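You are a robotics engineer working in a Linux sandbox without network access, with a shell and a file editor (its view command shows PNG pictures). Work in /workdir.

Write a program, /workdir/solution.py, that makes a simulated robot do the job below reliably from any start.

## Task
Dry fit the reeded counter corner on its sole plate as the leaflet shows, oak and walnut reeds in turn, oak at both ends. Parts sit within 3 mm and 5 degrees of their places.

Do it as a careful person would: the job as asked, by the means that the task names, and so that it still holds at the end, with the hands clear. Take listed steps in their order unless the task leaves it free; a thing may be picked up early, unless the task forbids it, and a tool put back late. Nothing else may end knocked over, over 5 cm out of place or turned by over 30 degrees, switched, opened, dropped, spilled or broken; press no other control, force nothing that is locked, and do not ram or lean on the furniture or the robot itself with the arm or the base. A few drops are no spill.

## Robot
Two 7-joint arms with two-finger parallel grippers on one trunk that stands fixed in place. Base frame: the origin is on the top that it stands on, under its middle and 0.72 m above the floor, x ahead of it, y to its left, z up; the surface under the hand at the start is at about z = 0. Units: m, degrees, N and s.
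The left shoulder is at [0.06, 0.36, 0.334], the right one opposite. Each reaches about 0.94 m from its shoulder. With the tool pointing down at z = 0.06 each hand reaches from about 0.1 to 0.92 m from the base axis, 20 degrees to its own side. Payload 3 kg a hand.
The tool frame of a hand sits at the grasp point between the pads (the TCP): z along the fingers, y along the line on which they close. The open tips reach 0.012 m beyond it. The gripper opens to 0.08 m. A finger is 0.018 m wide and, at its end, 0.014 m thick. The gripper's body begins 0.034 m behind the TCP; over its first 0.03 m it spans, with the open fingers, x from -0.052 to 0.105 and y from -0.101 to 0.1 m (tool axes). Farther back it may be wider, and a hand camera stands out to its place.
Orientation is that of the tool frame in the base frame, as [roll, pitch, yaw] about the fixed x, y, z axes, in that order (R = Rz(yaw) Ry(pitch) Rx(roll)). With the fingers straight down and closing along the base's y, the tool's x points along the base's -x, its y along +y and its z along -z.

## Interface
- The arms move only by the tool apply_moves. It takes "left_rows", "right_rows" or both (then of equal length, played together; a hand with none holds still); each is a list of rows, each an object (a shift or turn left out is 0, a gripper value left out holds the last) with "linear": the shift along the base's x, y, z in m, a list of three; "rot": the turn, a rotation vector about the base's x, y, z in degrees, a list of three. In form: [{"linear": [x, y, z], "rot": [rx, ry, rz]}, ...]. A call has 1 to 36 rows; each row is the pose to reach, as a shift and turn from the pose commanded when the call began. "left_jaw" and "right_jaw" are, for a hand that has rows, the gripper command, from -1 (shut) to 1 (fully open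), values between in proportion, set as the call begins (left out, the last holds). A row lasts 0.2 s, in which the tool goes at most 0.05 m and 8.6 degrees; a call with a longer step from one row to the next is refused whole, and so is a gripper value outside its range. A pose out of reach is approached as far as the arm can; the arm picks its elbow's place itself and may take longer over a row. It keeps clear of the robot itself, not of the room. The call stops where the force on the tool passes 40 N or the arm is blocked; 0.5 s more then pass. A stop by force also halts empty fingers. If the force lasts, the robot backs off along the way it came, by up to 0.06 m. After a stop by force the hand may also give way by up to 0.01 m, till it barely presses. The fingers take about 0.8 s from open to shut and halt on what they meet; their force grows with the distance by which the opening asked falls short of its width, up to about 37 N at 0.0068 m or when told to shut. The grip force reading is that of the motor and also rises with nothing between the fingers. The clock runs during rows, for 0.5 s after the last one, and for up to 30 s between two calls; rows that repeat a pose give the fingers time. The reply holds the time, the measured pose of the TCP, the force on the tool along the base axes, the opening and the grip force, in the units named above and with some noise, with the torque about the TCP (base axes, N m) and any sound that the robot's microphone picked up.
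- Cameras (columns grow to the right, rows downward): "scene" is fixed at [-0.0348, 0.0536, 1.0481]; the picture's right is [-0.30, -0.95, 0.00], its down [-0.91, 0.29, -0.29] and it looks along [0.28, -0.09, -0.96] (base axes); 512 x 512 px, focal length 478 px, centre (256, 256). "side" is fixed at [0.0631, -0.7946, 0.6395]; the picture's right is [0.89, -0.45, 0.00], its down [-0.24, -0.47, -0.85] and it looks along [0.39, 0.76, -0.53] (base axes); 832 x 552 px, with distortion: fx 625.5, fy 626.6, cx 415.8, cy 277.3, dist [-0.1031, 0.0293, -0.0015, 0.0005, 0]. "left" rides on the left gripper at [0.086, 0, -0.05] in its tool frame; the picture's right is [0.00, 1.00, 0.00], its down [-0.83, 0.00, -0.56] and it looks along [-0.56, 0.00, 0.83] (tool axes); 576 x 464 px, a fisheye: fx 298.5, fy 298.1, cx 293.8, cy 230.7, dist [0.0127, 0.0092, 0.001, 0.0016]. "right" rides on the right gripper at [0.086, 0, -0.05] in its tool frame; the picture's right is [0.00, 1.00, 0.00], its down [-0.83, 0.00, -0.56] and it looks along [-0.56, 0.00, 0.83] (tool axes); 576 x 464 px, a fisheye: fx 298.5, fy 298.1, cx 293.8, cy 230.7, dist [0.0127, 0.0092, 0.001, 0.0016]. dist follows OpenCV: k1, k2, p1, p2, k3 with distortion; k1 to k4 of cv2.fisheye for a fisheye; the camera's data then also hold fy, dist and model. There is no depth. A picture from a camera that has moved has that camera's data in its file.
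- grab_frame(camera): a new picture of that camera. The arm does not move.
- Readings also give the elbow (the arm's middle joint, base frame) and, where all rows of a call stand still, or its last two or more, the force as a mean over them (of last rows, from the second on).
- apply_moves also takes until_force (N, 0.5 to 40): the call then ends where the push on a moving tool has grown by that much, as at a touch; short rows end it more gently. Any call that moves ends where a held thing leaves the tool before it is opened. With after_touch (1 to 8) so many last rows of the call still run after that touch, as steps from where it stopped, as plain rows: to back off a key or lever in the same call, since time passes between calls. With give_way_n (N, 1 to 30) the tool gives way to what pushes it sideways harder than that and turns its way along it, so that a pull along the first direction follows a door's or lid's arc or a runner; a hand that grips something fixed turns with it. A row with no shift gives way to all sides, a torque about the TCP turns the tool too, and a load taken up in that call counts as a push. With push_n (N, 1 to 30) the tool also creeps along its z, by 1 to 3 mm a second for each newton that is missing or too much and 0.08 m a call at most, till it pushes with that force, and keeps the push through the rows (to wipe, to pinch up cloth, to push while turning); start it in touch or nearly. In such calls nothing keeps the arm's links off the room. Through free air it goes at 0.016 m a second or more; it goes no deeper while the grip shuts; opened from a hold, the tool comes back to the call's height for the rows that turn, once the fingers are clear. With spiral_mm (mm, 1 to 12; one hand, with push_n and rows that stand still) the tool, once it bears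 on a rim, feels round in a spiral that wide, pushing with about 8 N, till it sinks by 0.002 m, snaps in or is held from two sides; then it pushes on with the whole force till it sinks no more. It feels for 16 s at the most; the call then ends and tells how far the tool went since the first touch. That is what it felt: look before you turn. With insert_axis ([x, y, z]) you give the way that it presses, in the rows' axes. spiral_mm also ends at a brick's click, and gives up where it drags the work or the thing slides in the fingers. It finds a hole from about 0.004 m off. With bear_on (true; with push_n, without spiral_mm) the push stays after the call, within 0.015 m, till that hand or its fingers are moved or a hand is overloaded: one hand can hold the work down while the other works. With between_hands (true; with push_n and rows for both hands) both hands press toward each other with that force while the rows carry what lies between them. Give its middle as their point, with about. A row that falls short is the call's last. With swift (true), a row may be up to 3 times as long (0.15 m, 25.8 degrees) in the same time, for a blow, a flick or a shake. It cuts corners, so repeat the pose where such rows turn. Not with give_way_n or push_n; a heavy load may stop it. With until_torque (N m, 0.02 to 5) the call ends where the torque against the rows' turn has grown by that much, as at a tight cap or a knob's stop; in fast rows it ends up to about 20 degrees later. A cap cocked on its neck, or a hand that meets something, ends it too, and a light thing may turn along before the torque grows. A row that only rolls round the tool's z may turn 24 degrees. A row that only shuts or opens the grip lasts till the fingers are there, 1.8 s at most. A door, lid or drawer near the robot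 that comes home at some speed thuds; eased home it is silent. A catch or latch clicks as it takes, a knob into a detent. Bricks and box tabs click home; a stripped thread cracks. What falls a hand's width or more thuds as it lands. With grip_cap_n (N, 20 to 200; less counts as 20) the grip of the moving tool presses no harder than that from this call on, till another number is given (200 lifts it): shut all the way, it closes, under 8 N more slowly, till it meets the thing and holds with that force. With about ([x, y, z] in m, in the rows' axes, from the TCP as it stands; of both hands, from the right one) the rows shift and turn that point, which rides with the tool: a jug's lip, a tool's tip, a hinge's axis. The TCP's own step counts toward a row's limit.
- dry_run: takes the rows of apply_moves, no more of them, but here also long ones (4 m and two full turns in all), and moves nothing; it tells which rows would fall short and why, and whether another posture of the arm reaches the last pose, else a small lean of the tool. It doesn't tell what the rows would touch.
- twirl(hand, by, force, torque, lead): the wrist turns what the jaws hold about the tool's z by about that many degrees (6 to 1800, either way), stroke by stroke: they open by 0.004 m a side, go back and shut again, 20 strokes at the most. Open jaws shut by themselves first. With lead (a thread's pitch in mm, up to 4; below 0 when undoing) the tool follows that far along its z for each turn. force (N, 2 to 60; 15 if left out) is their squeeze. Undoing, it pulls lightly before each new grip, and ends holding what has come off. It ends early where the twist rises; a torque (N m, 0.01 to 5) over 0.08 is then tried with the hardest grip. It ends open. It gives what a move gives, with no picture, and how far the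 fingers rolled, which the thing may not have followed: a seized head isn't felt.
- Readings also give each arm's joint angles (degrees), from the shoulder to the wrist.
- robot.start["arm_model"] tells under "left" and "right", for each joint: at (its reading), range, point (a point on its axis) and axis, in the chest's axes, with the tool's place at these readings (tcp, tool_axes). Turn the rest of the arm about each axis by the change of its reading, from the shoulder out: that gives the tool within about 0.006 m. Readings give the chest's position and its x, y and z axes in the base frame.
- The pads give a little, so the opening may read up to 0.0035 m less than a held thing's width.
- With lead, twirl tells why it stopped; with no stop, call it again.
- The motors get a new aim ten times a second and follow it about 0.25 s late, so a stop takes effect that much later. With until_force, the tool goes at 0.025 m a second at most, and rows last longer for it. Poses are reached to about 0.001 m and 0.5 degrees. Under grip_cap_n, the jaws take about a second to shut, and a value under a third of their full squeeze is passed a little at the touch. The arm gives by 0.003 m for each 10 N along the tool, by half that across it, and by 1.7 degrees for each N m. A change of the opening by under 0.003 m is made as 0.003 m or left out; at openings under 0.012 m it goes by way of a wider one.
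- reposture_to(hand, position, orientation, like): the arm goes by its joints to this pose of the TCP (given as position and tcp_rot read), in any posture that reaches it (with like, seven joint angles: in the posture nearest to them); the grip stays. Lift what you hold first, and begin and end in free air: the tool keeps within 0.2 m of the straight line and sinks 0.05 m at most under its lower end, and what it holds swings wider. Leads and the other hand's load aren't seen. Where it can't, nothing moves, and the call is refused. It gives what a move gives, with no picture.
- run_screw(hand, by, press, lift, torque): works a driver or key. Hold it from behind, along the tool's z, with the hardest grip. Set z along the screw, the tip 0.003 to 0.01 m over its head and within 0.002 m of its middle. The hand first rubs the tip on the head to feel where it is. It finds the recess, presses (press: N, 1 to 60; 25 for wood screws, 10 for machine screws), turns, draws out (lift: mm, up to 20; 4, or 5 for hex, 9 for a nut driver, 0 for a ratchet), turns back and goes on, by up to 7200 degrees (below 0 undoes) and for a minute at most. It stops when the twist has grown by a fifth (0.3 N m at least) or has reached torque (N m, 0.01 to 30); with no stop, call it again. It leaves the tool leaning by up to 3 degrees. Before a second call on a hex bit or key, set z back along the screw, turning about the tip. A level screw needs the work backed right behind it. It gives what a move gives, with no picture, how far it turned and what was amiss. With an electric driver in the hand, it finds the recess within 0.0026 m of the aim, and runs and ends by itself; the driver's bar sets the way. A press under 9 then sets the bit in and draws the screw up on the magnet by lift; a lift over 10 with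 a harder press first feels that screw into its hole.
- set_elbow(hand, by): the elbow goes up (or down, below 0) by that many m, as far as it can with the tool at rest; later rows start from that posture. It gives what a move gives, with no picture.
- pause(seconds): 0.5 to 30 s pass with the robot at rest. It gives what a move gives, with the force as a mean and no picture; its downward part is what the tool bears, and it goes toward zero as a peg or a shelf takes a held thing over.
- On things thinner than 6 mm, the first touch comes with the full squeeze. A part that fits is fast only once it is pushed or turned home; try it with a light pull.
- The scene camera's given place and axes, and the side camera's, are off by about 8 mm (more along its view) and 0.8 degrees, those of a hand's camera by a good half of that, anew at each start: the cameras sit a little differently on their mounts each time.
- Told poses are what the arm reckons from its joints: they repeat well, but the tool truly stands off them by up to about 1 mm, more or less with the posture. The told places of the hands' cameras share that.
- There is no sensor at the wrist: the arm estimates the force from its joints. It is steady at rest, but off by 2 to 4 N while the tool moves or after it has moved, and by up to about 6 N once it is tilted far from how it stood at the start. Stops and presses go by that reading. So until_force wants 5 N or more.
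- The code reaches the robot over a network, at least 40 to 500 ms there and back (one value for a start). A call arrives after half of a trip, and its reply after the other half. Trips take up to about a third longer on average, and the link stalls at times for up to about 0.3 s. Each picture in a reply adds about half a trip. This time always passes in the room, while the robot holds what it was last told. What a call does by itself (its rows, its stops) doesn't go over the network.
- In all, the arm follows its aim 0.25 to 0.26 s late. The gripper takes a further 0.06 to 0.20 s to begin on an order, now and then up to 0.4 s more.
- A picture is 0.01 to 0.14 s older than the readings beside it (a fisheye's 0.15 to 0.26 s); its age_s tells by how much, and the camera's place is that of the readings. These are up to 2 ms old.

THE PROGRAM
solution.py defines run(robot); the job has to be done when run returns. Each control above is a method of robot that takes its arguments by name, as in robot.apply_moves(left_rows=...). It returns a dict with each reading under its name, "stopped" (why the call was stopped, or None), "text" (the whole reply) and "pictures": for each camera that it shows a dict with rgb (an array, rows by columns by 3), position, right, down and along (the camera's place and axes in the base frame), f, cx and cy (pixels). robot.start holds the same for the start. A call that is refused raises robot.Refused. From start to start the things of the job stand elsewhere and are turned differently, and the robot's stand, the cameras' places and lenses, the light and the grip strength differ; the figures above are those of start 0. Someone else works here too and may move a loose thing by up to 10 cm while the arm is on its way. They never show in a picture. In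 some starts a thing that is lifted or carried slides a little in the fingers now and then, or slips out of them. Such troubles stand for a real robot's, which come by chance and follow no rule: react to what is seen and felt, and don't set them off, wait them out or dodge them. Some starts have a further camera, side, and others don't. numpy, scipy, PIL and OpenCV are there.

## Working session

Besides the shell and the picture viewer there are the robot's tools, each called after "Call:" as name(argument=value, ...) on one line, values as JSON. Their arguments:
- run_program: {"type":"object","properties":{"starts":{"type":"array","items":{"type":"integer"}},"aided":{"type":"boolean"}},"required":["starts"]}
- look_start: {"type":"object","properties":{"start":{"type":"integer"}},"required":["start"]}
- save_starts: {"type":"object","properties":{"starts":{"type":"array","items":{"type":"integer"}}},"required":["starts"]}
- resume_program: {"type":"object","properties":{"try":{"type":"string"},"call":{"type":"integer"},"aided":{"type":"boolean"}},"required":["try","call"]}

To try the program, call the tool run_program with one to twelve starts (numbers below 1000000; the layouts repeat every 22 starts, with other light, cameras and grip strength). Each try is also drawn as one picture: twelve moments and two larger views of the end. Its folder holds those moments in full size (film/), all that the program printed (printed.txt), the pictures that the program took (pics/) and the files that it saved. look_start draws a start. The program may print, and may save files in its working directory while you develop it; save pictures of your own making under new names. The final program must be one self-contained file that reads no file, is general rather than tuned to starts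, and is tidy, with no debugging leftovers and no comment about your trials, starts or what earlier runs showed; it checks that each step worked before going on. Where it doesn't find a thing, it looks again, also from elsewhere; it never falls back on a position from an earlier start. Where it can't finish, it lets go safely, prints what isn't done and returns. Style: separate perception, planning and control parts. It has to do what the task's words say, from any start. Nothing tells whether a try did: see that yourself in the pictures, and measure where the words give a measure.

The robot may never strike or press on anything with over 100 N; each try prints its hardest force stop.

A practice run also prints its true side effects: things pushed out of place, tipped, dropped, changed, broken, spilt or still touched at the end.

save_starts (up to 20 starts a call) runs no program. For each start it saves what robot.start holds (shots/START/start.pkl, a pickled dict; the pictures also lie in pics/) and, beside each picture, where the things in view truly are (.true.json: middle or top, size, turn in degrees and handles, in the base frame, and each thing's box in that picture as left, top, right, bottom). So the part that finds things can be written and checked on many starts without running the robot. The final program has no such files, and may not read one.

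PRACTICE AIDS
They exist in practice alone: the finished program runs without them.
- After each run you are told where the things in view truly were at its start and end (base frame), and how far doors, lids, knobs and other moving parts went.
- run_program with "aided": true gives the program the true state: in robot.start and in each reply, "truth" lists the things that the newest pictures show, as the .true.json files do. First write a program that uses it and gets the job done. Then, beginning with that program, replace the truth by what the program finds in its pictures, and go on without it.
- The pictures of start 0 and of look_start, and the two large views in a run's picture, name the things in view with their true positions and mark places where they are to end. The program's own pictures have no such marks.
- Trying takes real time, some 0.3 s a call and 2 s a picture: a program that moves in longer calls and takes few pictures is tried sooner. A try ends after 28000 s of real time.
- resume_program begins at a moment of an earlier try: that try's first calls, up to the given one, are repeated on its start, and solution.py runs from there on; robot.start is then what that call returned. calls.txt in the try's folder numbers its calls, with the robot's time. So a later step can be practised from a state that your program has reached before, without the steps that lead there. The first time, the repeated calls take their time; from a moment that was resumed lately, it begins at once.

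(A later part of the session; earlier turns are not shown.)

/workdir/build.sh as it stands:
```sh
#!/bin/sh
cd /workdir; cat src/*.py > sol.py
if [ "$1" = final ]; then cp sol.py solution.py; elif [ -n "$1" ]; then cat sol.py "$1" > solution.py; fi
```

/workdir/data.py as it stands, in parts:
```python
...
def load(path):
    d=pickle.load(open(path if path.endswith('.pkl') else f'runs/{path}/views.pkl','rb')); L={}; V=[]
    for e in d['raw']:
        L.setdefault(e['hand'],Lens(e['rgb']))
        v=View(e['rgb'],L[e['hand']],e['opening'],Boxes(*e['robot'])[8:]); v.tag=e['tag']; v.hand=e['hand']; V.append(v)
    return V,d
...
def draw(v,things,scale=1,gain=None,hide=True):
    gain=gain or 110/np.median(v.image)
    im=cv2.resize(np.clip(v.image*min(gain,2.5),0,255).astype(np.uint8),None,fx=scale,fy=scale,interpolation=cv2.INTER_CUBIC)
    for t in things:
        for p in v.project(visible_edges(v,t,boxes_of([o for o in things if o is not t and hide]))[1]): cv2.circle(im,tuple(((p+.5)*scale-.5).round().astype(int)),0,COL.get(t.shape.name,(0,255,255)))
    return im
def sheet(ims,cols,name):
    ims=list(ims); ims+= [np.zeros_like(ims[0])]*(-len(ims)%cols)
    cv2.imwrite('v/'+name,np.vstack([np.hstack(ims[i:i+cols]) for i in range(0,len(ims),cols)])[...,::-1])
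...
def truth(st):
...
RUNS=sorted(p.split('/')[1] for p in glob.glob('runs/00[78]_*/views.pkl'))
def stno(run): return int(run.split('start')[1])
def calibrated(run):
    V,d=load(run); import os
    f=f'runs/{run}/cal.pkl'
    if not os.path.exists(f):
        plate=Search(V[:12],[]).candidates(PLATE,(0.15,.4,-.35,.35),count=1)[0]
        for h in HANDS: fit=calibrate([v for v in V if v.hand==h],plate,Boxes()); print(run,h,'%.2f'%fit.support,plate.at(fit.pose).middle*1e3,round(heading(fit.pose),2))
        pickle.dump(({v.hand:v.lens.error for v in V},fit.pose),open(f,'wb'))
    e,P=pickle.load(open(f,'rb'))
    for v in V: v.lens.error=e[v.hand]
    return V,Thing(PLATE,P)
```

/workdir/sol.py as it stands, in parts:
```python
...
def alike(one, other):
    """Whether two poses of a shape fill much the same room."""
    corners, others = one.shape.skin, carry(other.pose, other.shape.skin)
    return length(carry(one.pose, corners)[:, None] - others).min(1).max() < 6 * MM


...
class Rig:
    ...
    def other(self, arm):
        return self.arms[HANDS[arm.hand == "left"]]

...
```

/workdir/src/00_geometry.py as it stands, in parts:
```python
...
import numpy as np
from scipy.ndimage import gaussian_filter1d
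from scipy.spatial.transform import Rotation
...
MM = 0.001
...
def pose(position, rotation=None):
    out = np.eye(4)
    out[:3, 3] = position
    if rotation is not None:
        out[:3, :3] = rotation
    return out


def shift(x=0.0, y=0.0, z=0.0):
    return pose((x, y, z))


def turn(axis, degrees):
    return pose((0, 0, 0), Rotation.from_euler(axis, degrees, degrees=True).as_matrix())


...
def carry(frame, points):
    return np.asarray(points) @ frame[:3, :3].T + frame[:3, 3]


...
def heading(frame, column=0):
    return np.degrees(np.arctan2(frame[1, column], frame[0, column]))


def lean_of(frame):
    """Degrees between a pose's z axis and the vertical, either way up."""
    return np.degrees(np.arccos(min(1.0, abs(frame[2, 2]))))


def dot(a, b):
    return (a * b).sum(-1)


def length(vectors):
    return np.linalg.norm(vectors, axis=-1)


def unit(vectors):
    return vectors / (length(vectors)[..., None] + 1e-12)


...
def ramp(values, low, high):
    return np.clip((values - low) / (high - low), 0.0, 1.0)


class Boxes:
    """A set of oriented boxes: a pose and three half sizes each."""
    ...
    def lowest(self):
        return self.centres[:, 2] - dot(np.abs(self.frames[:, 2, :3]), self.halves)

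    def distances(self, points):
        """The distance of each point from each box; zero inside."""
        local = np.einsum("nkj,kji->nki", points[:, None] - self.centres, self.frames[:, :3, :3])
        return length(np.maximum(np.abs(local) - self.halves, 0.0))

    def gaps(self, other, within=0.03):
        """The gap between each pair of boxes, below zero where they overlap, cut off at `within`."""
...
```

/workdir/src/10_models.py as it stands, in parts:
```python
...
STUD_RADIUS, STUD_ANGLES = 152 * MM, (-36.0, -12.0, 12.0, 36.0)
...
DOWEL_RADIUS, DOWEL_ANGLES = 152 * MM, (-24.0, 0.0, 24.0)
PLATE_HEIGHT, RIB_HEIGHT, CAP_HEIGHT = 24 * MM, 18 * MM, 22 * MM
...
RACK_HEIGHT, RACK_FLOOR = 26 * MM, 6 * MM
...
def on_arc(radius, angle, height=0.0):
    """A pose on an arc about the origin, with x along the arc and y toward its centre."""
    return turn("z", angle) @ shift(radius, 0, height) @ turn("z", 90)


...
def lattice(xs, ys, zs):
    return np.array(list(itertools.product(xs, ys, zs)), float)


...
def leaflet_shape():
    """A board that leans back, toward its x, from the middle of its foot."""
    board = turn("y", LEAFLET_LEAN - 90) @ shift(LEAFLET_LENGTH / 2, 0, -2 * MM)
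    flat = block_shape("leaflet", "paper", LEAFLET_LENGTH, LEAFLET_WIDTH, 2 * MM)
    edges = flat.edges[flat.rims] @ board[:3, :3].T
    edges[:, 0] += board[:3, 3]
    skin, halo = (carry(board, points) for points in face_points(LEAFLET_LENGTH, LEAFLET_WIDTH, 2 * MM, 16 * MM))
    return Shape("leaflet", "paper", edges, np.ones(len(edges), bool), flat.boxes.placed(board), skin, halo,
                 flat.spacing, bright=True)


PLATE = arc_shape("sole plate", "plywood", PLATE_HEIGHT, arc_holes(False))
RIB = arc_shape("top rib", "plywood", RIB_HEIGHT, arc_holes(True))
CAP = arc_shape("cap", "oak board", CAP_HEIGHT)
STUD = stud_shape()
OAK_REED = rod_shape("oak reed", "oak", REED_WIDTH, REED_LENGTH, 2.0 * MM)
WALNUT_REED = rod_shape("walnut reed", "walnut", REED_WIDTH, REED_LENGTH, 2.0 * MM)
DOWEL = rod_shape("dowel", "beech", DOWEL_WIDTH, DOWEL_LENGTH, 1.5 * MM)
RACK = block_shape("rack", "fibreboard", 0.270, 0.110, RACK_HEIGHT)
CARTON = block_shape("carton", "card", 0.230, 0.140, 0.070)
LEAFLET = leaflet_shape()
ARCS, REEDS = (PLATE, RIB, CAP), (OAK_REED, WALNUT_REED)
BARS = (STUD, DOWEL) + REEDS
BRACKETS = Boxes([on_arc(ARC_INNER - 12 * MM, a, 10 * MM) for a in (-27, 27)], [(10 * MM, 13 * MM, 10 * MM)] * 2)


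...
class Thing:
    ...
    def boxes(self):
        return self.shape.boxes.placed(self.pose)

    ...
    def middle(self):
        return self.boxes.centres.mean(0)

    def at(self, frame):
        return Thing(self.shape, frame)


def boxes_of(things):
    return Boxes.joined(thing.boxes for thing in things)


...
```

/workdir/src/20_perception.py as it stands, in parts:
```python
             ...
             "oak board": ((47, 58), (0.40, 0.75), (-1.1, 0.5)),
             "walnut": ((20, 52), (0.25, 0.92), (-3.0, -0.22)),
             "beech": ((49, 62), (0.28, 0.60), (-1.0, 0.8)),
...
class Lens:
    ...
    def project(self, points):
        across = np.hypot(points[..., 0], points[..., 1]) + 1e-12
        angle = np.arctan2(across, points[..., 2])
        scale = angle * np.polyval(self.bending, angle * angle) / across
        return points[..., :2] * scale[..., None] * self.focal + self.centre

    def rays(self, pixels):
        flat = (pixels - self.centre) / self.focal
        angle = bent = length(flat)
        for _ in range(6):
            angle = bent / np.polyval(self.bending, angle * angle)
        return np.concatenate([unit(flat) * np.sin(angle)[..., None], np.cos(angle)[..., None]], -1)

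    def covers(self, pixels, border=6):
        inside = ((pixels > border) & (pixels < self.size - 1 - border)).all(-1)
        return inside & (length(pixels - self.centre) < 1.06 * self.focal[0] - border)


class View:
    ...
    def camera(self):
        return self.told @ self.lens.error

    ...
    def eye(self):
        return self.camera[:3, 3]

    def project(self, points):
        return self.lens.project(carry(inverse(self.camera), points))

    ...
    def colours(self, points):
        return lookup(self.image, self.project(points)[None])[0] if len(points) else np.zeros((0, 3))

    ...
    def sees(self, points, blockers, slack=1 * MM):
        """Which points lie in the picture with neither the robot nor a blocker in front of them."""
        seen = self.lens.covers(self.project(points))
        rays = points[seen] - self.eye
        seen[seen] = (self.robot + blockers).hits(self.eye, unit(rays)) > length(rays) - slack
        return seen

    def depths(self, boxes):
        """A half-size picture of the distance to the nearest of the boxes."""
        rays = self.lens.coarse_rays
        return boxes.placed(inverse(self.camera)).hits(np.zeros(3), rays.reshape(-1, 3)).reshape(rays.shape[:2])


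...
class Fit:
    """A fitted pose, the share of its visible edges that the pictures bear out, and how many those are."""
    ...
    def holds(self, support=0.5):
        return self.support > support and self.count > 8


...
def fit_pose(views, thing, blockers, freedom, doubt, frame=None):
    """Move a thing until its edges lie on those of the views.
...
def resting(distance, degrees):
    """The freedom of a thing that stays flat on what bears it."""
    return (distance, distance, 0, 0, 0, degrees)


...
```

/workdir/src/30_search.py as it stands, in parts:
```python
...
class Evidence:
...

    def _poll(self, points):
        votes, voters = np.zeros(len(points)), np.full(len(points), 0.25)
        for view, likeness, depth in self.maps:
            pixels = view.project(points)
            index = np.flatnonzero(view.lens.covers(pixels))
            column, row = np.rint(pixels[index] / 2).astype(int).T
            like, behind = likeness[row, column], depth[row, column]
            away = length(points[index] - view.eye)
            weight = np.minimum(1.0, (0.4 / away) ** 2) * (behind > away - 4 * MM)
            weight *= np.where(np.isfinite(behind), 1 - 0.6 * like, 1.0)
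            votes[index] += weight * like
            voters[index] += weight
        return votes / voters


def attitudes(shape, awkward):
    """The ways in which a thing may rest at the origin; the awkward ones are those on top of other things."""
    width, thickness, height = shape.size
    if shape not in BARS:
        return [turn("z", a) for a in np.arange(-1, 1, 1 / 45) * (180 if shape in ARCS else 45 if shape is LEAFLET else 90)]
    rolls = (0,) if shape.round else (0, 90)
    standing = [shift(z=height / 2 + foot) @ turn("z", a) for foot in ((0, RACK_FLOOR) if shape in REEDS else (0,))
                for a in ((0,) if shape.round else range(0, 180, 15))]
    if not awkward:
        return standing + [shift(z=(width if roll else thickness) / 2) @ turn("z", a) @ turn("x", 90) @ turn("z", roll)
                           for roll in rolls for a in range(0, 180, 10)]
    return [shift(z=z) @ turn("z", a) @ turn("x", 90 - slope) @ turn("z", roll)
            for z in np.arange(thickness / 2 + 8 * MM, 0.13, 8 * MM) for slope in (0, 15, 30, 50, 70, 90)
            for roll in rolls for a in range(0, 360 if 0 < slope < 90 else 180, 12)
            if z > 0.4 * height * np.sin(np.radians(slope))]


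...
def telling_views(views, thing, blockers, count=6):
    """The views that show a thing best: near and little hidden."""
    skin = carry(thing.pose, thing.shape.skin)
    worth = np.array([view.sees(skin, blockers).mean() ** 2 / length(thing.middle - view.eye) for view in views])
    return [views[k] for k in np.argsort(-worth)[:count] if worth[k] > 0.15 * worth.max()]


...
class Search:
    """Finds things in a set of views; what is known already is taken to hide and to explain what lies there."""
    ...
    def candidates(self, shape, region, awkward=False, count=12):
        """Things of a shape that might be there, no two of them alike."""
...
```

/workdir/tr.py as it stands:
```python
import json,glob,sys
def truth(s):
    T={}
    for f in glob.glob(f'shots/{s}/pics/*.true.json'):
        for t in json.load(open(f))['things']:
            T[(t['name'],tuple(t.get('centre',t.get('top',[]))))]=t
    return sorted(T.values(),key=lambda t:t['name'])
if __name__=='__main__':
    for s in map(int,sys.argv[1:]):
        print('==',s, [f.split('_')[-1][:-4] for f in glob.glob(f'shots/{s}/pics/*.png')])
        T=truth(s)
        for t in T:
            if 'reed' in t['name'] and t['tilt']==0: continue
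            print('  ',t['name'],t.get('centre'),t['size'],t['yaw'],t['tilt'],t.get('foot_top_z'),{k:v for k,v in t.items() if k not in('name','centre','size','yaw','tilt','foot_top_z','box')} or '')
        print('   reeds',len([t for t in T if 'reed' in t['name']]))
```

```bash
cd /workdir && python3 - <<'E'
p='src/30_search.py'; s=open(p).read()
a=s.index('    def _poll'); b=s.index('def attitudes')
s=s[:a]+'''    def _poll(self, points):
        votes, voters = np.zeros(len(points)), np.full(len(points), 0.25)
        for view, likeness, depth in self.maps:
            index = np.flatnonzero(voters - 4 * votes < 1.9)
            pixels = view.project(points[index])
            inside = view.lens.covers(pixels)
            index, (column, row) = index[inside], np.rint(pixels[inside] / 2).astype(int).T
            like, behind = likeness[row, column], depth[row, column]
            away = length(points[index] - view.eye)
            weight = np.minimum(1.0, (0.45 / away) ** 2) * (behind > away - 4 * MM)
            weight *= np.where(np.isfinite(behind), 1 - 0.6 * like, 1.0)
            votes[index] += weight * like
            voters[index] += weight
        return votes / voters


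'''+s[b:]
open(p,'w').write(s)
p='src/00_geometry.py'; s=open(p).read()
s=s.replace('''    return (a * b).sum(-1)''','''    return np.einsum("...i,...i->...", a, b)''').replace('''    return np.linalg.norm(vectors, axis=-1)''','''    return np.sqrt(dot(vectors, vectors))''')
open(p,'w').write(s)
p='src/20_perception.py'; s=open(p).read()
s=s.replace('''        inside = ((pixels > border) & (pixels < self.size - 1 - border)).all(-1)
        return inside & (length(pixels - self.centre) < 1.06 * self.focal[0] - border)''','''        inside = np.abs(pixels - (self.size - 1) / 2) < (self.size - 1) / 2 - border
        return inside[..., 0] & inside[..., 1] & (length(pixels - self.centre) < 1.06 * self.focal[0] - border)''')
s=s.replace("across = np.hypot(points[..., 0], points[..., 1]) + 1e-12","across = length(points[..., :2]) + 1e-12")
open(p,'w').write(s)
E
./build.sh; cat > t8.py <<'E'
from data import *
SHN={s.name:s for s in (PLATE,RIB,CAP,STUD,OAK_REED,WALNUT_REED,DOWEL,RACK,CARTON)}
D=[]
for run in ('007_start0','008_start7'):
    V,plate=calibrated(run); T=[Thing(SHN[n],p) for n,p in pickle.load(open(f'runs/{run}/things.pkl','rb'))]
    t0=time.time(); L=Search(V,T).candidates(LEAFLET,(.45,.8,plate.middle[1]-.2,plate.middle[1]+.2))[0]; print(time.time()-t0)
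    D.append([V,boxes_of(T),L.pose])
def mk(x):
    sol.LEAFLET_WIDTH,sol.LEAFLET_LENGTH,sol.LEAFLET_LEAN=x[0]*MM,x[1]*MM,x[2]/4; return leaflet_shape()
def score(x,keep=False,d=8*MM):
    sh=mk(x); r=[]
    for e in D:
        V,B,P=e; th=Thing(sh,P); f=fit_pose(telling_views(V,th,B,10),th,B,resting(.02,8),d); r.append(f.support)
        if keep: e[2]=f.pose
    return np.mean(r)
x=np.array([450,320,120.]); best=score(x,True,15*MM)
for step in (10,4):
    for i in (0,1,2):
        for sg in (1,-1):
            while True:
                y=x.copy(); y[i]+=sg*step; sc=score(y)
                if sc>best: best,x=sc,y; score(x,True)
                else: break
    print(x,best)
V,B,P=D[0]; th=Thing(mk(x),P); print(P[:3,3],heading(P),D[1][2][:3,3],heading(D[1][2]))
sheet([draw(V[i],[th]) for i in (1,4,5,7,10,11)],3,'a.png')
E
time python3 t8.py
```

```text
9.318742275238037
9.18823766708374
[460. 330. 110.] 0.5349192774104616
[464. 330. 110.] 0.5438671241331947
[0.57  0.087 0.   ] 5.3373643780833655 [0.534 0.162 0.   ] -0.7614196120883155
real	0m37.681s
user	0m42.031s
sys	0m1.355s
```

View /workdir/v/a.png

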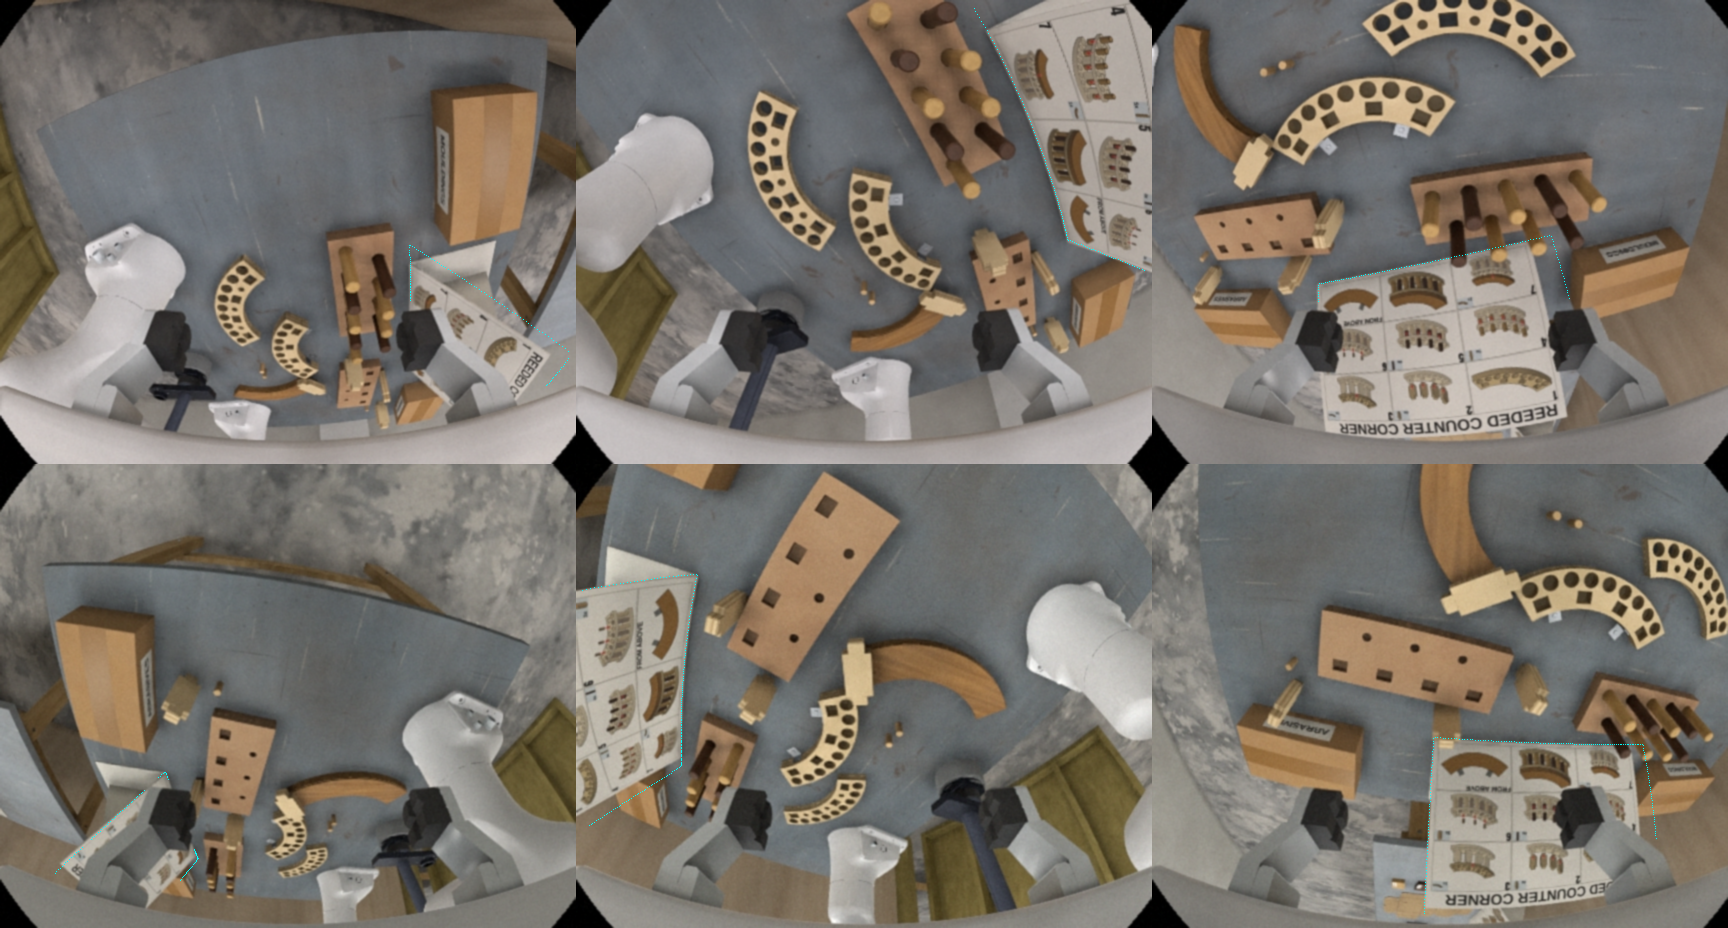

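```bash
cd /workdir && sed -i 's/x=np.array(\[450,320,120.\])/x=np.array([436,306,112.])/; s/for step in (10,4)/for step in (6,3,2)/' t8.py && python3 t8.py; python3 - <<'E'
from data import *
V,plate=calibrated('007_start0')
# leaflet corners by hand (view 5: pixel coords in a.png minus offsets)
v=V[5]
for px,z in (((1318-1152,284),0),((1535-1152,240),0)):
    r=v.camera[:3,:3]@v.lens.rays(np.array(px,float)); print(v.eye+r*(z-v.eye[2])/r[2])
E
```

```text
8.593826055526733
8.871912002563477
[424. 306. 118.] 0.7195978056893252
[424. 306. 115.] 0.7769279206361182
[422. 304. 115.] 0.80142244069051
[0.571 0.067 0.   ] 5.123073588920331 [0.534 0.182 0.   ] -0.6911828289836003
[ 0.593 -0.145  0.   ]
[0.555 0.289 0.   ]
```

```bash
cd /workdir && sed -i 's/LEAFLET_WIDTH, LEAFLET_LENGTH, LEAFLET_LEAN = .*/LEAFLET_WIDTH, LEAFLET_LENGTH, LEAFLET_LEAN = 0.422, 0.303, 28.7/' src/10_models.py && cat > src/30_search.py <<'E'
# =============================================================================
# Perception: finding things
# =============================================================================

class Evidence:
    """How well the views agree that a material fills a place, worked out cell by cell as it is asked for."""

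    LOW, SIZE = np.array([-0.45, -1.2, -0.072]), np.array([1.7, 2.4, 0.4])

    def __init__(self, depths, material, step):
        self.step, self.cells = step, (self.SIZE / step).astype(int)
        self.values = np.zeros(self.cells.prod(), np.uint8)
        self.maps = [(view, view.likeness(material, view.image[::2, ::2]), depth) for view, depth in depths.items()]

    def _steps(self, offsets):
        return np.rint(offsets / self.step).astype(np.int64) @ (self.cells[1] * self.cells[2], self.cells[2], 1)

    def about(self, places, offsets):
        """The mean evidence at the offsets about each of the places."""
        cells = self._steps(places - self.LOW)[:, None] + self._steps(offsets)
        new = np.unique(cells[self.values[cells] == 0])
        if len(new):
            points = np.stack(np.unravel_index(new, self.cells), -1) * self.step + self.LOW
            self.values[new] = 1 + 254 * self._poll(points) * (points[:, 2] > 0)
        return (self.values[cells].mean(1) - 1) / 254

    def _poll(self, points):
        votes, voters = np.zeros(len(points)), np.full(len(points), 0.25)
        for view, likeness, depth in self.maps:
            index = np.flatnonzero(voters - 4 * votes < 1.9)
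            pixels = view.project(points[index])
            inside = view.lens.covers(pixels)
            index, (column, row) = index[inside], np.rint(pixels[inside] / 2).astype(int).T
            like, behind = likeness[row, column], depth[row, column]
            away = length(points[index] - view.eye)
            weight = np.minimum(1.0, (0.45 / away) ** 2) * (behind > away - 4 * MM)
            weight *= np.where(np.isfinite(behind), 1 - 0.6 * like, 1.0)
            votes[index] += weight * like
            voters[index] += weight
        return votes / voters


def plain_attitudes(shape):
    """The ways in which a thing may rest on the bench at the origin."""
    width, thickness, height = shape.size
    if shape not in BARS:
        limit = 180 if shape in ARCS else 40 if shape is LEAFLET else 90
        return [turn("z", a) for a in range(-limit, limit, 4)]
    feet = (0, RACK_FLOOR) if shape in REEDS else (0,)
    headings, rolls = ((0,), (0,)) if shape.round else (range(0, 180, 15), (0, 90))
    return ([shift(z=height / 2 + foot) @ turn("z", a) for foot in feet for a in headings]
            + [shift(z=(width if roll else thickness) / 2) @ turn("z", a) @ turn("x", 90) @ turn("z", roll)
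               for roll in rolls for a in range(0, 180, 10)])


def awkward_attitudes(shape):
    """The ways in which a thing may lie on others or lean against them."""
    _, thickness, height = shape.size
    if shape in ARCS:
        return [shift(z=z * MM) @ turn("z", a) @ shift(STUD_RADIUS) @ turn("xy", tilt) @ shift(-STUD_RADIUS)
                for z, tilts in ((12, ((6, 0), (-6, 0), (0, 15), (0, -15))), (26, ((0, 0), (12, 0), (-12, 0))),
                                 (55, ((24, 0), (-24, 0))), (110, ((0, 0),)))
                for tilt in tilts for a in range(0, 360, 6)]
    return [shift(z=z) @ turn("z", a) @ turn("x", 90 - slope) @ turn("z", roll)
            for z in np.arange(thickness / 2 + 7 * MM, 0.135, 7 * MM) for slope in (0, 15, 30, 45, 60, 75, 90)
            for roll in ((0,) if shape.round else (0, 90)) for a in range(0, 360 if 0 < slope < 90 else 180, 12)
            if z > 0.45 * height * np.sin(np.radians(slope))]


def guesses(evidence, shape, attitudes, region):
    """Poses, the likeliest first, at which a shape covers its material and is not surrounded by it."""
    step = evidence.step * (1 if shape is DOWEL else 2)
    spots = lattice(np.arange(region[0], region[1], step), np.arange(region[2], region[3], step), [0])
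    seeds, frames, scores = {}, [], []
    for attitude in attitudes:
        skin, halo = carry(attitude, shape.skin), carry(attitude, shape.halo)
        anchor, level = skin[0] * (1, 1, 0), round(skin[0, 2] / evidence.step)
        if level not in seeds:
            seeds[level] = spots[evidence.about(spots, skin[:1] - anchor) > 0.3]
        places = seeds[level][evidence.about(seeds[level], skin[-4:] - anchor) > 0.2]
        cover = evidence.about(places, skin - anchor)
        places, cover = places[cover > 0.3], cover[cover > 0.3]
        score = cover - 0.7 * evidence.about(places, halo - anchor)
        for k in np.argsort(-score)[:150]:
            frames.append(pose(places[k] - anchor) @ attitude)
            scores.append(score[k])
    return [frames[k] for k in np.argsort(scores)[::-1] if scores[k] > 0.15]


def mismatch(one, other):
    """How far two things of one shape are from filling the same room."""
    points, others = carry(one.pose, one.shape.skin), carry(other.pose, other.shape.skin)
    return length(points[:, None] - others).min(1).max()


def telling_views(views, thing, blockers, count=6):
    """The views that show a thing best: near and little hidden."""
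    skin = carry(thing.pose, thing.shape.skin)
    worth = np.array([view.sees(skin, blockers).mean() ** 2 / length(thing.middle - view.eye) for view in views])
    return [views[k] for k in np.argsort(-worth)[:count] if worth[k] > 0.15 * worth.max()]


def colour_match(views, material, points, blockers):
    """How much those of the points that the views show look like a material."""
    likes = [view.likeness(material, view.colours(points[view.sees(points, blockers)])) for view in views]
    return sum(like.sum() for like in likes) / max(1, sum(len(like) for like in likes))


def examine(views, thing, blockers, doubt):
    """Fit a thing to several views: as it rests where that explains them, or else in any pose."""
    views = telling_views(views, thing, blockers)
    fit = fit_pose(views, thing, blockers, resting(doubt, 12), doubt)
    if thing.shape in LOOSE and len(views) > 1 and 0.2 < fit.support < 0.93:
        free = fit_pose(views, thing.at(fit.pose), blockers, (6 * MM,) * 3 + (10,) * 3, doubt)
        free = fit_pose(views, thing.at(free.pose), blockers, (3 * MM,) * 3 + (5,) * 3, doubt / 2)
        if free.support > fit.support + 0.05 and thing.at(free.pose).boxes.lowest().min() > -4 * MM:
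            fit = free
    colour = colour_match(views, thing.shape.material, carry(fit.pose, thing.shape.skin), blockers)
    return Fit(fit.pose, fit.support * ramp(colour, 0.15, 0.6), fit.count)


def overlaps(thing, others):
    """Whether a thing takes room that one of the others has; holes aside."""
    solid = [other for other in others if not (thing.shape in BARS and lean_of(thing.pose) < 10
                                               and other.shape in ARCS + (RACK,))
             and not (thing.shape in ARCS and other.fitted)]
    return thing.boxes.gaps(boxes_of(solid)).min(initial=1.0) < -6 * MM


class Search:
    """Finds things in a set of views; what is known already is taken to hide and to explain what lies there."""

    def __init__(self, views, known):
        self.views, self.known = views, list(known)
        self.depths = {view: view.depths(view.robot + boxes_of(known)) for view in views}

    def _accept(self, thing):
        self.known.append(thing)
        for view, depth in self.depths.items():
            np.minimum(depth, view.depths(thing.boxes), out=depth)

    def _candidates(self, shape, attitudes, region, count):
        """Things of a shape that might be there, a few for each place and no two of them alike."""
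        evidence = Evidence(self.depths, shape.material, 3 * MM if shape in BARS + ARCS else 8 * MM)
        chosen = []
        for frame in guesses(evidence, shape, attitudes, region):
            thing = Thing(shape, frame)
            near = [other for other in chosen if length(other.middle - thing.middle) < max(shape.size[0], 20 * MM)]
            if len(near) < 3 and all(mismatch(thing, other) > 2.2 * evidence.step for other in near):
                chosen.append(thing)
            if len(chosen) == count:
                break
        return chosen

    def _round(self, shape, attitudes, region, wanted, support):
        blockers, rated = boxes_of(self.known), []
        for thing in self._candidates(shape, attitudes, region, 3 * wanted + 6):
            sure = [other for rating, other in rated if rating > 0.8]
            if len(sure) < wanted and not overlaps(thing, self.known + sure):
                fit = examine(self.views, thing, blockers, 7 * MM if shape in BARS else 12 * MM)
                if fit.holds(support):
                    rated.append((fit.support, thing.at(fit.pose)))
        found = []
        for _, thing in sorted(rated, key=lambda pair: -pair[0]):
            if len(found) < wanted and not overlaps(thing, self.known):
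                self._accept(thing)
                found.append(thing)
        return found

    def find(self, shape, wanted, region, awkward=False):
        """Up to so many things of a shape within (x0, x1, y0, y1)."""
        attitudes = awkward_attitudes(shape) if awkward else plain_attitudes(shape)
        found = []
        while len(found) < wanted:
            more = self._round(shape, attitudes, region, wanted - len(found), 0.6 if shape in BARS else 0.45)
            if not more:
                break
            found += more
        return found

    def rough_plate(self, region):
        """The sole plate, before the cameras are calibrated: the bored arc that has no dowel holes."""
        unbored = np.array([on_arc(DOWEL_RADIUS, a, PLATE_HEIGHT)[:3, 3] for a in DOWEL_ANGLES])
        best, best_rating = None, 0.35
        for thing in self._candidates(PLATE, plain_attitudes(PLATE), region, 9):
            views = telling_views(self.views, thing, Boxes(), 3)
            fits = [fit_pose([view], thing, Boxes(), (0.02, 0.02, 0.006, 1, 1, 5), 12 * MM) for view in views]
            rating = sum(fit.support * colour_match([view], "plywood", carry(fit.pose, unbored), Boxes())
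                         for view, fit in zip(views, fits)) / 3
            if rating > best_rating:
                best, best_rating = thing.at(fit_pose(views, thing, Boxes(), resting(0.02, 5), 12 * MM).pose), rating
        return best


E
python3 - <<'E'
p='/workdir/src/10_models.py'; s=open(p).read()
s=s.replace('''BARS = (STUD, DOWEL) + REEDS
''','''BARS = (STUD, DOWEL) + REEDS
LOOSE = (RIB, CAP) + BARS
''')
s=s.replace('''                 flat.spacing, bright=True)''','''                 flat.spacing, bright=True, size=flat.size)''')
open(p,'w').write(s)
p='/workdir/data.py'; s=open(p).read()
s=s.replace("plate=Search(V[:12],[]).candidates(PLATE,(0.15,.4,-.35,.35),count=1)[0]","plate=Search(V[:12],[]).rough_plate((0.05,.7,-.6,.6))")
open(p,'w').write(s)
E
./build.sh; rm runs/*/cal.pkl; cat > t9.py <<'E'
from data import *
STOCK={LEAFLET:1,CARTON:2,RACK:2,RIB:1,CAP:1,WALNUT_REED:4,OAK_REED:5,STUD:4,DOWEL:3}
for run in sys.argv[1:] or RUNS:
    t0=time.time(); V,plate=calibrated(run); y=plate.middle[1]; S=Search(V,[plate]); T=truth(stno(run)); line=run+' %.0fs '%(time.time()-t0)
    for awk in (False,True):
      for sh,n in STOCK.items():
        n-=sum(k.shape is sh for k in S.known)
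        if n==0 or (awk and sh not in LOOSE): continue
        t0=time.time(); F=S.find(sh,n,(0.0,.78,y-.62,y+.62) if sh is not LEAFLET else (.45,.8,y-.25,y+.25),awk)
        line+='|%s%s %d/%d %.0fs'%('AWK ' if awk else '',sh.name[:4],len(F),n,time.time()-t0)
    print(line); line='     '
    for k in S.known:
        B=boxes_of([o for o in S.known if o is not k]); f=examine(V,k,B,3*MM)
        same=[length(t.middle-k.middle) for t in T if t.shape is k.shape]
        if f.support<.8 or (same and min(same)>.003 and k.shape is not DOWEL) or (k.shape in BARS and 1<lean_of(k.pose)<89): line+='%s sup %.2f err %.0f lean %.0f %s; '%(k.shape.name,f.support,min(same or [0])*1e3,lean_of(k.pose),k.middle)
    print(line,flush=True)
    pickle.dump([(t.shape.name,t.pose) for t in S.known],open(f'runs/{run}/things.pkl','wb'))
E
export OMP_NUM_THREADS=1 OPENBLAS_NUM_THREADS=1; R=$(ls runs | grep -E '^00[78]'); echo $R | cut -d' ' -f1-6 | xargs python3 t9.py > o1.txt 2>&1 & echo $R | cut -d' ' -f7- | xargs python3 t9.py > o2.txt 2>&1; wait; cat o1.txt o2.txt | grep -v -E ' (left|right) (0.9|1.0)'
```

```text
Still running in the background as job /tmp/bash_jobs.1000/69b4225c8478 (pid 2256).
```

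```bash
cd /workdir; cat o1.txt o2.txt | grep -v -E ' (left|right) (0.9|1.0)'; ps aux | grep t9 | head
```

```text
007_start0 13s |leaf 1/1 3s|cart 2/2 7s|rack 2/2 3s|top  1/1 4s|cap 1/1 5s|waln 4/4 5s|oak  5/5 9s|stud 3/4 18s|dowe 3/3 3s|AWK stud 0/1 178s
     
007_start1 12s |leaf 1/1 5s|cart 2/2 7s|rack 2/2 4s|top  1/1 4s|cap 1/1 4s|waln 4/4 9s|oak  5/5 7s|stud 4/4 16s|dowe 3/3 8s
     leaflet sup 0.65 err 0 lean 0 [0.609 0.227 0.132]; rack sup 0.73 err 0 lean 0 [ 0.389 -0.076  0.013]; top rib sup 0.95 err 3 lean 0 [0.143 0.607 0.009]; walnut reed sup 0.78 err 1 lean 0 [0.388 0.505 0.059]; stud sup 0.86 err 5 lean 90 [ 0.535 -0.063  0.024]; stud sup 0.73 err 2 lean 0 [0.293 0.038 0.051]; stud sup 0.76 err 1 lean 0 [ 0.399 -0.252  0.052]; stud sup 0.72 err 2 lean 0 [0.488 0.193 0.051]; dowel sup 0.88 err 78 lean 2 [ 0.482 -0.144  0.017]; dowel sup 0.79 err 4 lean 2 [ 0.474 -0.221  0.017]; dowel sup 0.77 err 33 lean 0 [ 0.445 -0.21   0.014]; 
007_start19 14s |leaf 1/1 3s|cart 2/2 6s|rack 2/2 4s|top  1/1 4s|cap 1/1 4s|waln 0/4 1s|oak  5/5 7s|stud 4/4 8s|dowe 3/3 3s|AWK waln 4/4 106s
     walnut reed sup 0.70 err 15 lean 0 [0.39  0.083 0.074]; walnut reed sup 0.70 err 16 lean 0 [0.387 0.191 0.075]; 
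008_start18 13s |leaf 1/1 4s|cart 2/2 7s|rack 2/2 4s|top  1/1 4s|cap 1/1 4s|waln 4/4 7s|oak  5/5 7s|stud 4/4 10s|dowe 3/3 3s
     leaflet sup 0.74 err 0 lean 0 [0.623 0.06  0.132]; 
008_start20 12s |leaf 1/1 3s|cart 2/2 6s|rack 2/2 4s|top  1/1 4s|cap 1/1 4s|waln 2/4 7s|oak  5/5 7s|stud 4/4 12s|dowe 3/3 4s|AWK waln 1/2 157s
     walnut reed sup 0.95 err 2 lean 1 [0.511 0.071 0.058]; 
008_start5 14s |leaf 1/1 3s|cart 2/2 7s|rack 2/2 4s|top  1/1 4s|cap 1/1 4s|waln 4/4 5s|oak  5/5 5s|stud 4/4 10s|dowe 3/3 3s
     leaflet sup 0.80 err 0 lean 0 [ 0.665 -0.026  0.132]; 
agent     2270  0.0  0.0   3528  2408 ?        S    07:54   0:00 xargs python3 t9.py
agent     2273  0.0  0.0   3528  2412 ?        S    07:54   0:00 xargs python3 t9.py
agent     2296  0.0  0.0   4320  2668 ?        S    08:05   0:00 grep t9
```

```bash
cd /workdir; pkill -f t9.py; python3 - <<'E'
p='src/30_search.py'; s=open(p).read()
a=s.index('class Evidence'); b=s.index('    def _poll')
s=s[:a]+'''class Evidence:
    """For each cell of a block of space, how well the views agree that a material fills it."""

    def __init__(self, depths, material, low, high, step):
        self.low, self.step = low, step
        self.maps = [(view, view.likeness(material, view.image[::2, ::2]), depth) for view, depth in depths.items()]
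        self.values = np.zeros(np.ceil((high - low) / step).astype(int) + 2, np.float32)
        coarse = np.zeros(self.values.shape, bool)
        coarse[::2, ::2, ::2] = True
        self._fill(coarse)
        self._fill(maximum_filter(self.values > 0.2, 3) & ~coarse)
        self.strides = np.array(self.values.strides) // self.values.itemsize

    def _fill(self, chosen):
        cells = np.argwhere(chosen)
        cells = cells[cells[:, 2] * self.step + self.low[2] > 0]
        for some in np.array_split(cells, 1 + len(cells) // 50000):
            self.values[tuple(some.T)] = self._poll(some * self.step + self.low)

    def seeds(self, height, stride):
        """The cells at a height where the material may well be."""
        level = round((height - self.low[2]) / self.step)
        cells = stride * np.argwhere(self.values[::stride, ::stride, level] > 0.3)
        return np.c_[cells, np.full(len(cells), level)]

    def about(self, cells, offsets):
        """The mean evidence at the offsets from each of the cells."""
        index = (cells @ self.strides)[:, None] + np.rint(offsets / self.step).astype(int) @ self.strides
        return self.values.take(index, mode="clip").mean(1)

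'''+s[b:]
a=s.index('def guesses'); b=s.index('def mismatch')
s=s[:a]+'''def guesses(depths, shape, attitudes, region):
    """Poses, the likeliest first, at which a shape covers its material and is not surrounded by it."""
    heights = np.array([carry(attitude, np.r_[shape.skin, shape.halo])[:, 2] for attitude in attitudes])
    evidence = Evidence(depths, shape.material, np.r_[region[0], region[2], heights.min()],
                        np.r_[region[1], region[3], heights.max()], 3 * MM if shape in BARS + ARCS else 7 * MM)
    seeds, frames, scores = {}, [], []
    for attitude in attitudes:
        skin, halo = carry(attitude, shape.skin), carry(attitude, shape.halo)
        level = round(skin[0, 2], 3)
        if level not in seeds:
            seeds[level] = evidence.seeds(level, 1 if shape in BARS else 2)
        cover = evidence.about(seeds[level], skin - skin[0])
        cells, cover = seeds[level][cover > 0.3], cover[cover > 0.3]
        score = cover - 0.7 * evidence.about(cells, halo - skin[0])
        for k in np.argsort(-score)[:max(10, 6000 // len(attitudes))]:
            frames.append(pose((cells[k] * evidence.step + evidence.low - skin[0]) * (1, 1, 0)) @ attitude)
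            scores.append(score[k])
    return [frames[k] for k in np.argsort(scores)[::-1] if scores[k] > 0.15]


'''+s[b:]
s=s.replace('''        evidence = Evidence(self.depths, shape.material, 3 * MM if shape in BARS + ARCS else 8 * MM)
        chosen = []
        for frame in guesses(evidence, shape, attitudes, region):''','''        chosen, apart = [], 7 * MM if shape in BARS + ARCS else 16 * MM
        for frame in guesses(self.depths, shape, attitudes, region):''').replace('2.2 * evidence.step','apart')
open(p,'w').write(s)
p='src/00_geometry.py'; s=open(p).read()
s=s.replace('import gaussian_filter1d','import gaussian_filter1d, maximum_filter')
open(p,'w').write(s)
E
./build.sh; cat >> data.py <<'E'
SHN={s.name:s for s in (PLATE,RIB,CAP,STUD,OAK_REED,WALNUT_REED,DOWEL,RACK,CARTON,LEAFLET)}
def things(run): return [Thing(SHN[n],p) for n,p in pickle.load(open(f'runs/{run}/things.pkl','rb'))]
E
cat > t10.py <<'E'
from data import *
ims=[]
for run,mat,drop in (('007_start0','plywood',None),('007_start19','walnut',WALNUT_REED),('007_start19','beech',DOWEL)):
    V,plate=calibrated(run); T=[t for t in things(run) if t.shape is not drop]; S=Search(V,T); y=plate.middle[1]
    t0=time.time(); E=Evidence(S.depths,mat,np.array([0,y-.62,0]),np.array([.78,y+.62,.135]),.003); print(time.time()-t0)
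    ims.append(np.repeat((E.values.max(2)[::-1,::-1,None]*255).astype(np.uint8),3,2))
    if mat=='plywood':
        t0=time.time()
        for c in S._candidates(STUD,awkward_attitudes(STUD),(0,.78,y-.62,y+.62),9):
            f=examine(V,c,boxes_of(T),7*MM); print(c.middle,c.pose[:3,2],c.pose[:3,1],'%.2f'%f.support,f.pose[:3,3])
        print(time.time()-t0)
    if mat=='walnut':
        for t in truth(19):
            if t.shape is WALNUT_REED:
                for v in V[4:6]+V[12:16:3]:
                    c=v.colours(carry(t.pose,t.shape.skin)); l=np.log(c+4)-v.lens.bench_colour; r,yy=(-np.diff(l)).T
                    print(c[0].round(),np.degrees(np.arctan2(yy,r)).round(),np.hypot(r,yy).round(2),l[0,1].round(2))
                break
sheet(ims,3,'a.png')
E
python3 t10.py
```

```text
6.79739236831665
[ 0.525 -0.388  0.051] [0. 0. 1.] [-0.5   -0.866  0.   ] 0.00 [ 0.52  -0.397  0.05 ]
[ 0.501 -0.13   0.058] [0. 0. 1.] [-0.951  0.309  0.   ] 0.00 [ 0.509 -0.135  0.051]
[ 0.429 -0.019  0.051] [0. 0. 1.] [-0.309 -0.951  0.   ] 0.00 [ 0.426 -0.027  0.051]
[ 0.318 -0.13   0.016] [ 0.588 -0.809  0.   ] [-0.809 -0.588  0.   ] 0.17 [ 0.318 -0.124  0.016]
[ 0.312 -0.13   0.016] [ 0.743 -0.669  0.   ] [-0.669 -0.743  0.   ] 0.15 [ 0.312 -0.13   0.016]
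[ 0.309 -0.121  0.016] [ 0.743 -0.669  0.   ] [-0.669 -0.743  0.   ] 0.16 [ 0.31  -0.115  0.016]
[ 0.501 -0.136  0.058] [0. 0. 1.] [-0.951 -0.309  0.   ] 0.00 [ 0.51  -0.134  0.051]
[ 0.414 -0.031  0.058] [0. 0. 1.] [-0.743 -0.669  0.   ] 0.00 [ 0.425 -0.026  0.051]
[ 0.516 -0.406  0.051] [0. 0. 1.] [-0.5   -0.866  0.   ] 0.00 [ 0.52  -0.396  0.051]
39.106894969940186
5.204966306686401
[35. 23. 16.] [40. 33. 39. 48. 34. 49. 28.] [0.56 0.59 0.57 0.6  0.4  0.72 0.36] -1.27
[34. 23. 16.] [44. 47. 41. 46. 33. 40. 33.] [0.53 0.51 0.59 0.47 0.41 0.51 0.34] -1.25
[35. 20. 10.] [51. 53. 51. 54. 51. 48. 36.] [0.75 0.76 0.84 0.88 0.77 0.42 0.47] -1.42
[74. 57. 32.] [62. 63. 58. 60. 57. 60. 58.] [0.64 0.61 0.6  0.63 0.57 0.7  0.57] -0.45
7.626810312271118
```

View /workdir/v/a.png

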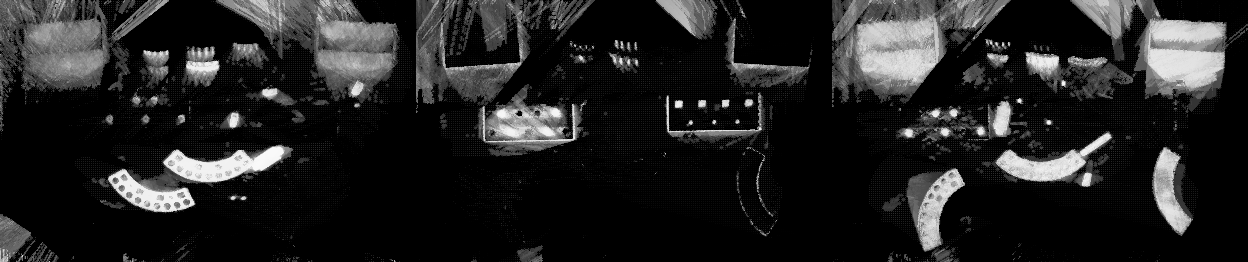

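```bash
cd /workdir; python3 - <<'E'
p='src/30_search.py'; s=open(p).read()
a=s.index('class Evidence'); b=s.index('    def seeds')
s=s[:a]+'''class Evidence:
    """For each cell of a block of space, how well the views agree that a material not yet accounted for fills it."""

    def __init__(self, depths, known, material, low, high, step):
        self.low, self.step, self.known = low, step, known
        self.maps = [(view, depth, *self._ballot(view, depth, material)) for view, depth in depths.items()]
        self.values = np.zeros(np.ceil((high - low) / step).astype(int) + 2, np.float32)
        self.strides = np.array(self.values.strides) // self.values.itemsize
        coarse = np.zeros(self.values.shape, bool)
        coarse[::2, ::2, ::2] = True
        self._fill(coarse)
        self._fill(maximum_filter(self.values > 0.2, 3) & ~coarse)

    @staticmethod
    def _ballot(view, depth, material):
        """Each pixel's vote and its weight, which is low where another thing may be the cause of what it shows."""
        colours = view.image[::2, ::2]
        like = view.likeness(material, colours)
        tall = np.max([view.likeness(other, colours) for other in ("oak", "walnut", "plywood")], 0)
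        return like, like * np.where(np.isfinite(depth), 0.4, 1.0) + (1 - like) * (1 - 0.7 * tall)

    def _fill(self, chosen):
        cells = np.argwhere(chosen)
        cells = cells[cells[:, 2] * self.step + self.low[2] > 0]
        for some in np.array_split(cells, 1 + len(cells) // 20000):
            points = some * self.step + self.low
            values = self._poll(points)
            likely = np.flatnonzero(values > 0.1)
            near = self.known[self.known.distances(points[likely[::16]]).min(0, initial=1.0) < 0.04]
            values[likely] *= near.distances(points[likely]).min(1, initial=1.0) > 3 * MM
            self.values[tuple(some.T)] = values

    def _poll(self, points):
        votes, voters = np.zeros(len(points)), np.full(len(points), 0.4)
        for view, depth, likes, weights in self.maps:
            index = np.flatnonzero(voters - 4 * votes < 2.0)
            pixels = view.project(points[index])
            inside = view.lens.covers(pixels)
            index, (column, row) = index[inside], np.rint(pixels[inside] / 2).astype(int).T
            away = length(points[index] - view.eye)
            weight = weights[row, column] * np.minimum(1.0, (0.45 / away) ** 2) * (depth[row, column] > away - 4 * MM)
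            votes[index] += weight * likes[row, column]
            voters[index] += weight
        return votes / voters

'''+s[b:]
a=s.index('    def _poll',s.index('    def about')); b=s.index('def plain_attitudes')
s=s[:a]+'\n'+s[b:]
s=s.replace('def guesses(depths, shape,','def guesses(depths, known, shape,').replace('Evidence(depths, shape.material,','Evidence(depths, known, shape.material,').replace('guesses(self.depths, shape,','guesses(self.depths, boxes_of(self.known), shape,')
s=s.replace('''    seeds, frames, scores = {}, [], []
    for attitude in attitudes:
        skin, halo = carry(attitude, shape.skin), carry(attitude, shape.halo)
''','''    outward = unit(shape.halo - shape.skin[length(shape.halo[:, None] - shape.skin).argmin(1)])
    seeds, frames, scores = {}, [], []
    for attitude in attitudes:
        skin, halo = carry(attitude, shape.skin), carry(attitude, shape.halo[outward @ attitude[2, :3] > -0.5])
''')
open(p,'w').write(s)
p='src/20_perception.py'; s=open(p).read()
s=s.replace('"walnut": ((20, 52), (0.25, 0.92), (-3.0, -0.22))','"walnut": ((20, 55), (0.25, 0.98), (-3.0, -0.22))')
open(p,'w').write(s)
E
./build.sh; sed -i 's/WALNUT_REED:4,OAK_REED:5/OAK_REED:5,WALNUT_REED:4/' t9.py; cat > par.sh <<'E'
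#!/bin/bash
# par.sh script args... : split the args over two processes
export OMP_NUM_THREADS=1 OPENBLAS_NUM_THREADS=1; s=$1; shift; a=("$@"); n=$(( (${#a[@]}+1)/2 ))
python3 $s "${a[@]:0:n}" > o1.txt 2>&1 & python3 $s "${a[@]:n}" > o2.txt 2>&1; wait; cat o1.txt o2.txt
E
chmod +x par.sh; ./par.sh t9.py 007_start0 007_start19 008_start11 008_start20 008_start8 008_start12 | grep -v -E ' (left|right) (0.9|1.0)'
```

```text
007_start0 3s |leaf 1/1 7s|cart 2/2 6s|rack 2/2 6s|top  1/1 2s|cap 1/1 3s|oak  5/5 16s|waln 4/4 10s|stud 3/4 33s|dowe 3/3 6s|AWK stud 1/1 38s
     stud sup 0.85 err 1 lean 88 [ 0.308 -0.127  0.032]; 
007_start19 3s |leaf 1/1 4s|cart 2/2 6s|rack 2/2 6s|top  1/1 3s|cap 1/1 2s|oak  5/5 14s|waln 3/4 27s|stud 4/4 18s|dowe 3/3 6s|AWK waln 1/1 25s
     walnut reed sup 0.70 err 18 lean 0 [0.387 0.191 0.077]; 
008_start11 3s |leaf 0/1 6s|cart 2/2 5s|rack 2/2 5s|top  1/1 2s|cap 1/1 2s|oak  5/5 14s|waln 4/4 11s|stud 4/4 17s|dowe 3/3 5s
     walnut reed sup 0.90 err 7 lean 0 [0.445 0.4   0.052]; walnut reed sup 0.84 err 7 lean 0 [0.45  0.293 0.052]; 
008_start20 3s |leaf 1/1 7s|cart 2/2 6s|rack 2/2 7s|top  1/1 2s|cap 1/1 2s|oak  5/5 14s|waln 4/4 14s|stud 4/4 18s|dowe 3/3 5s
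     
008_start8 right 0.87 [284.801  49.308  12.   ] 179.81
008_start8 12s |leaf 1/1 5s|cart 2/2 6s|rack 2/2 6s|top  1/1 2s|cap 1/1 2s|oak  5/5 16s|waln 4/4 13s|stud 4/4 19s|dowe 3/3 8s
     
008_start12 13s |leaf 0/1 5s|cart 2/2 6s|rack 2/2 7s|top  1/1 2s|cap 1/1 3s|oak  5/5 16s|waln 4/4 11s|stud 4/4 16s|dowe 3/3 5s
     walnut reed sup 0.85 err 7 lean 0 [0.396 0.321 0.053]; walnut reed sup 0.82 err 7 lean 0 [0.456 0.188 0.053]; walnut reed sup 0.80 err 7 lean 0 [0.399 0.213 0.052]; 
```

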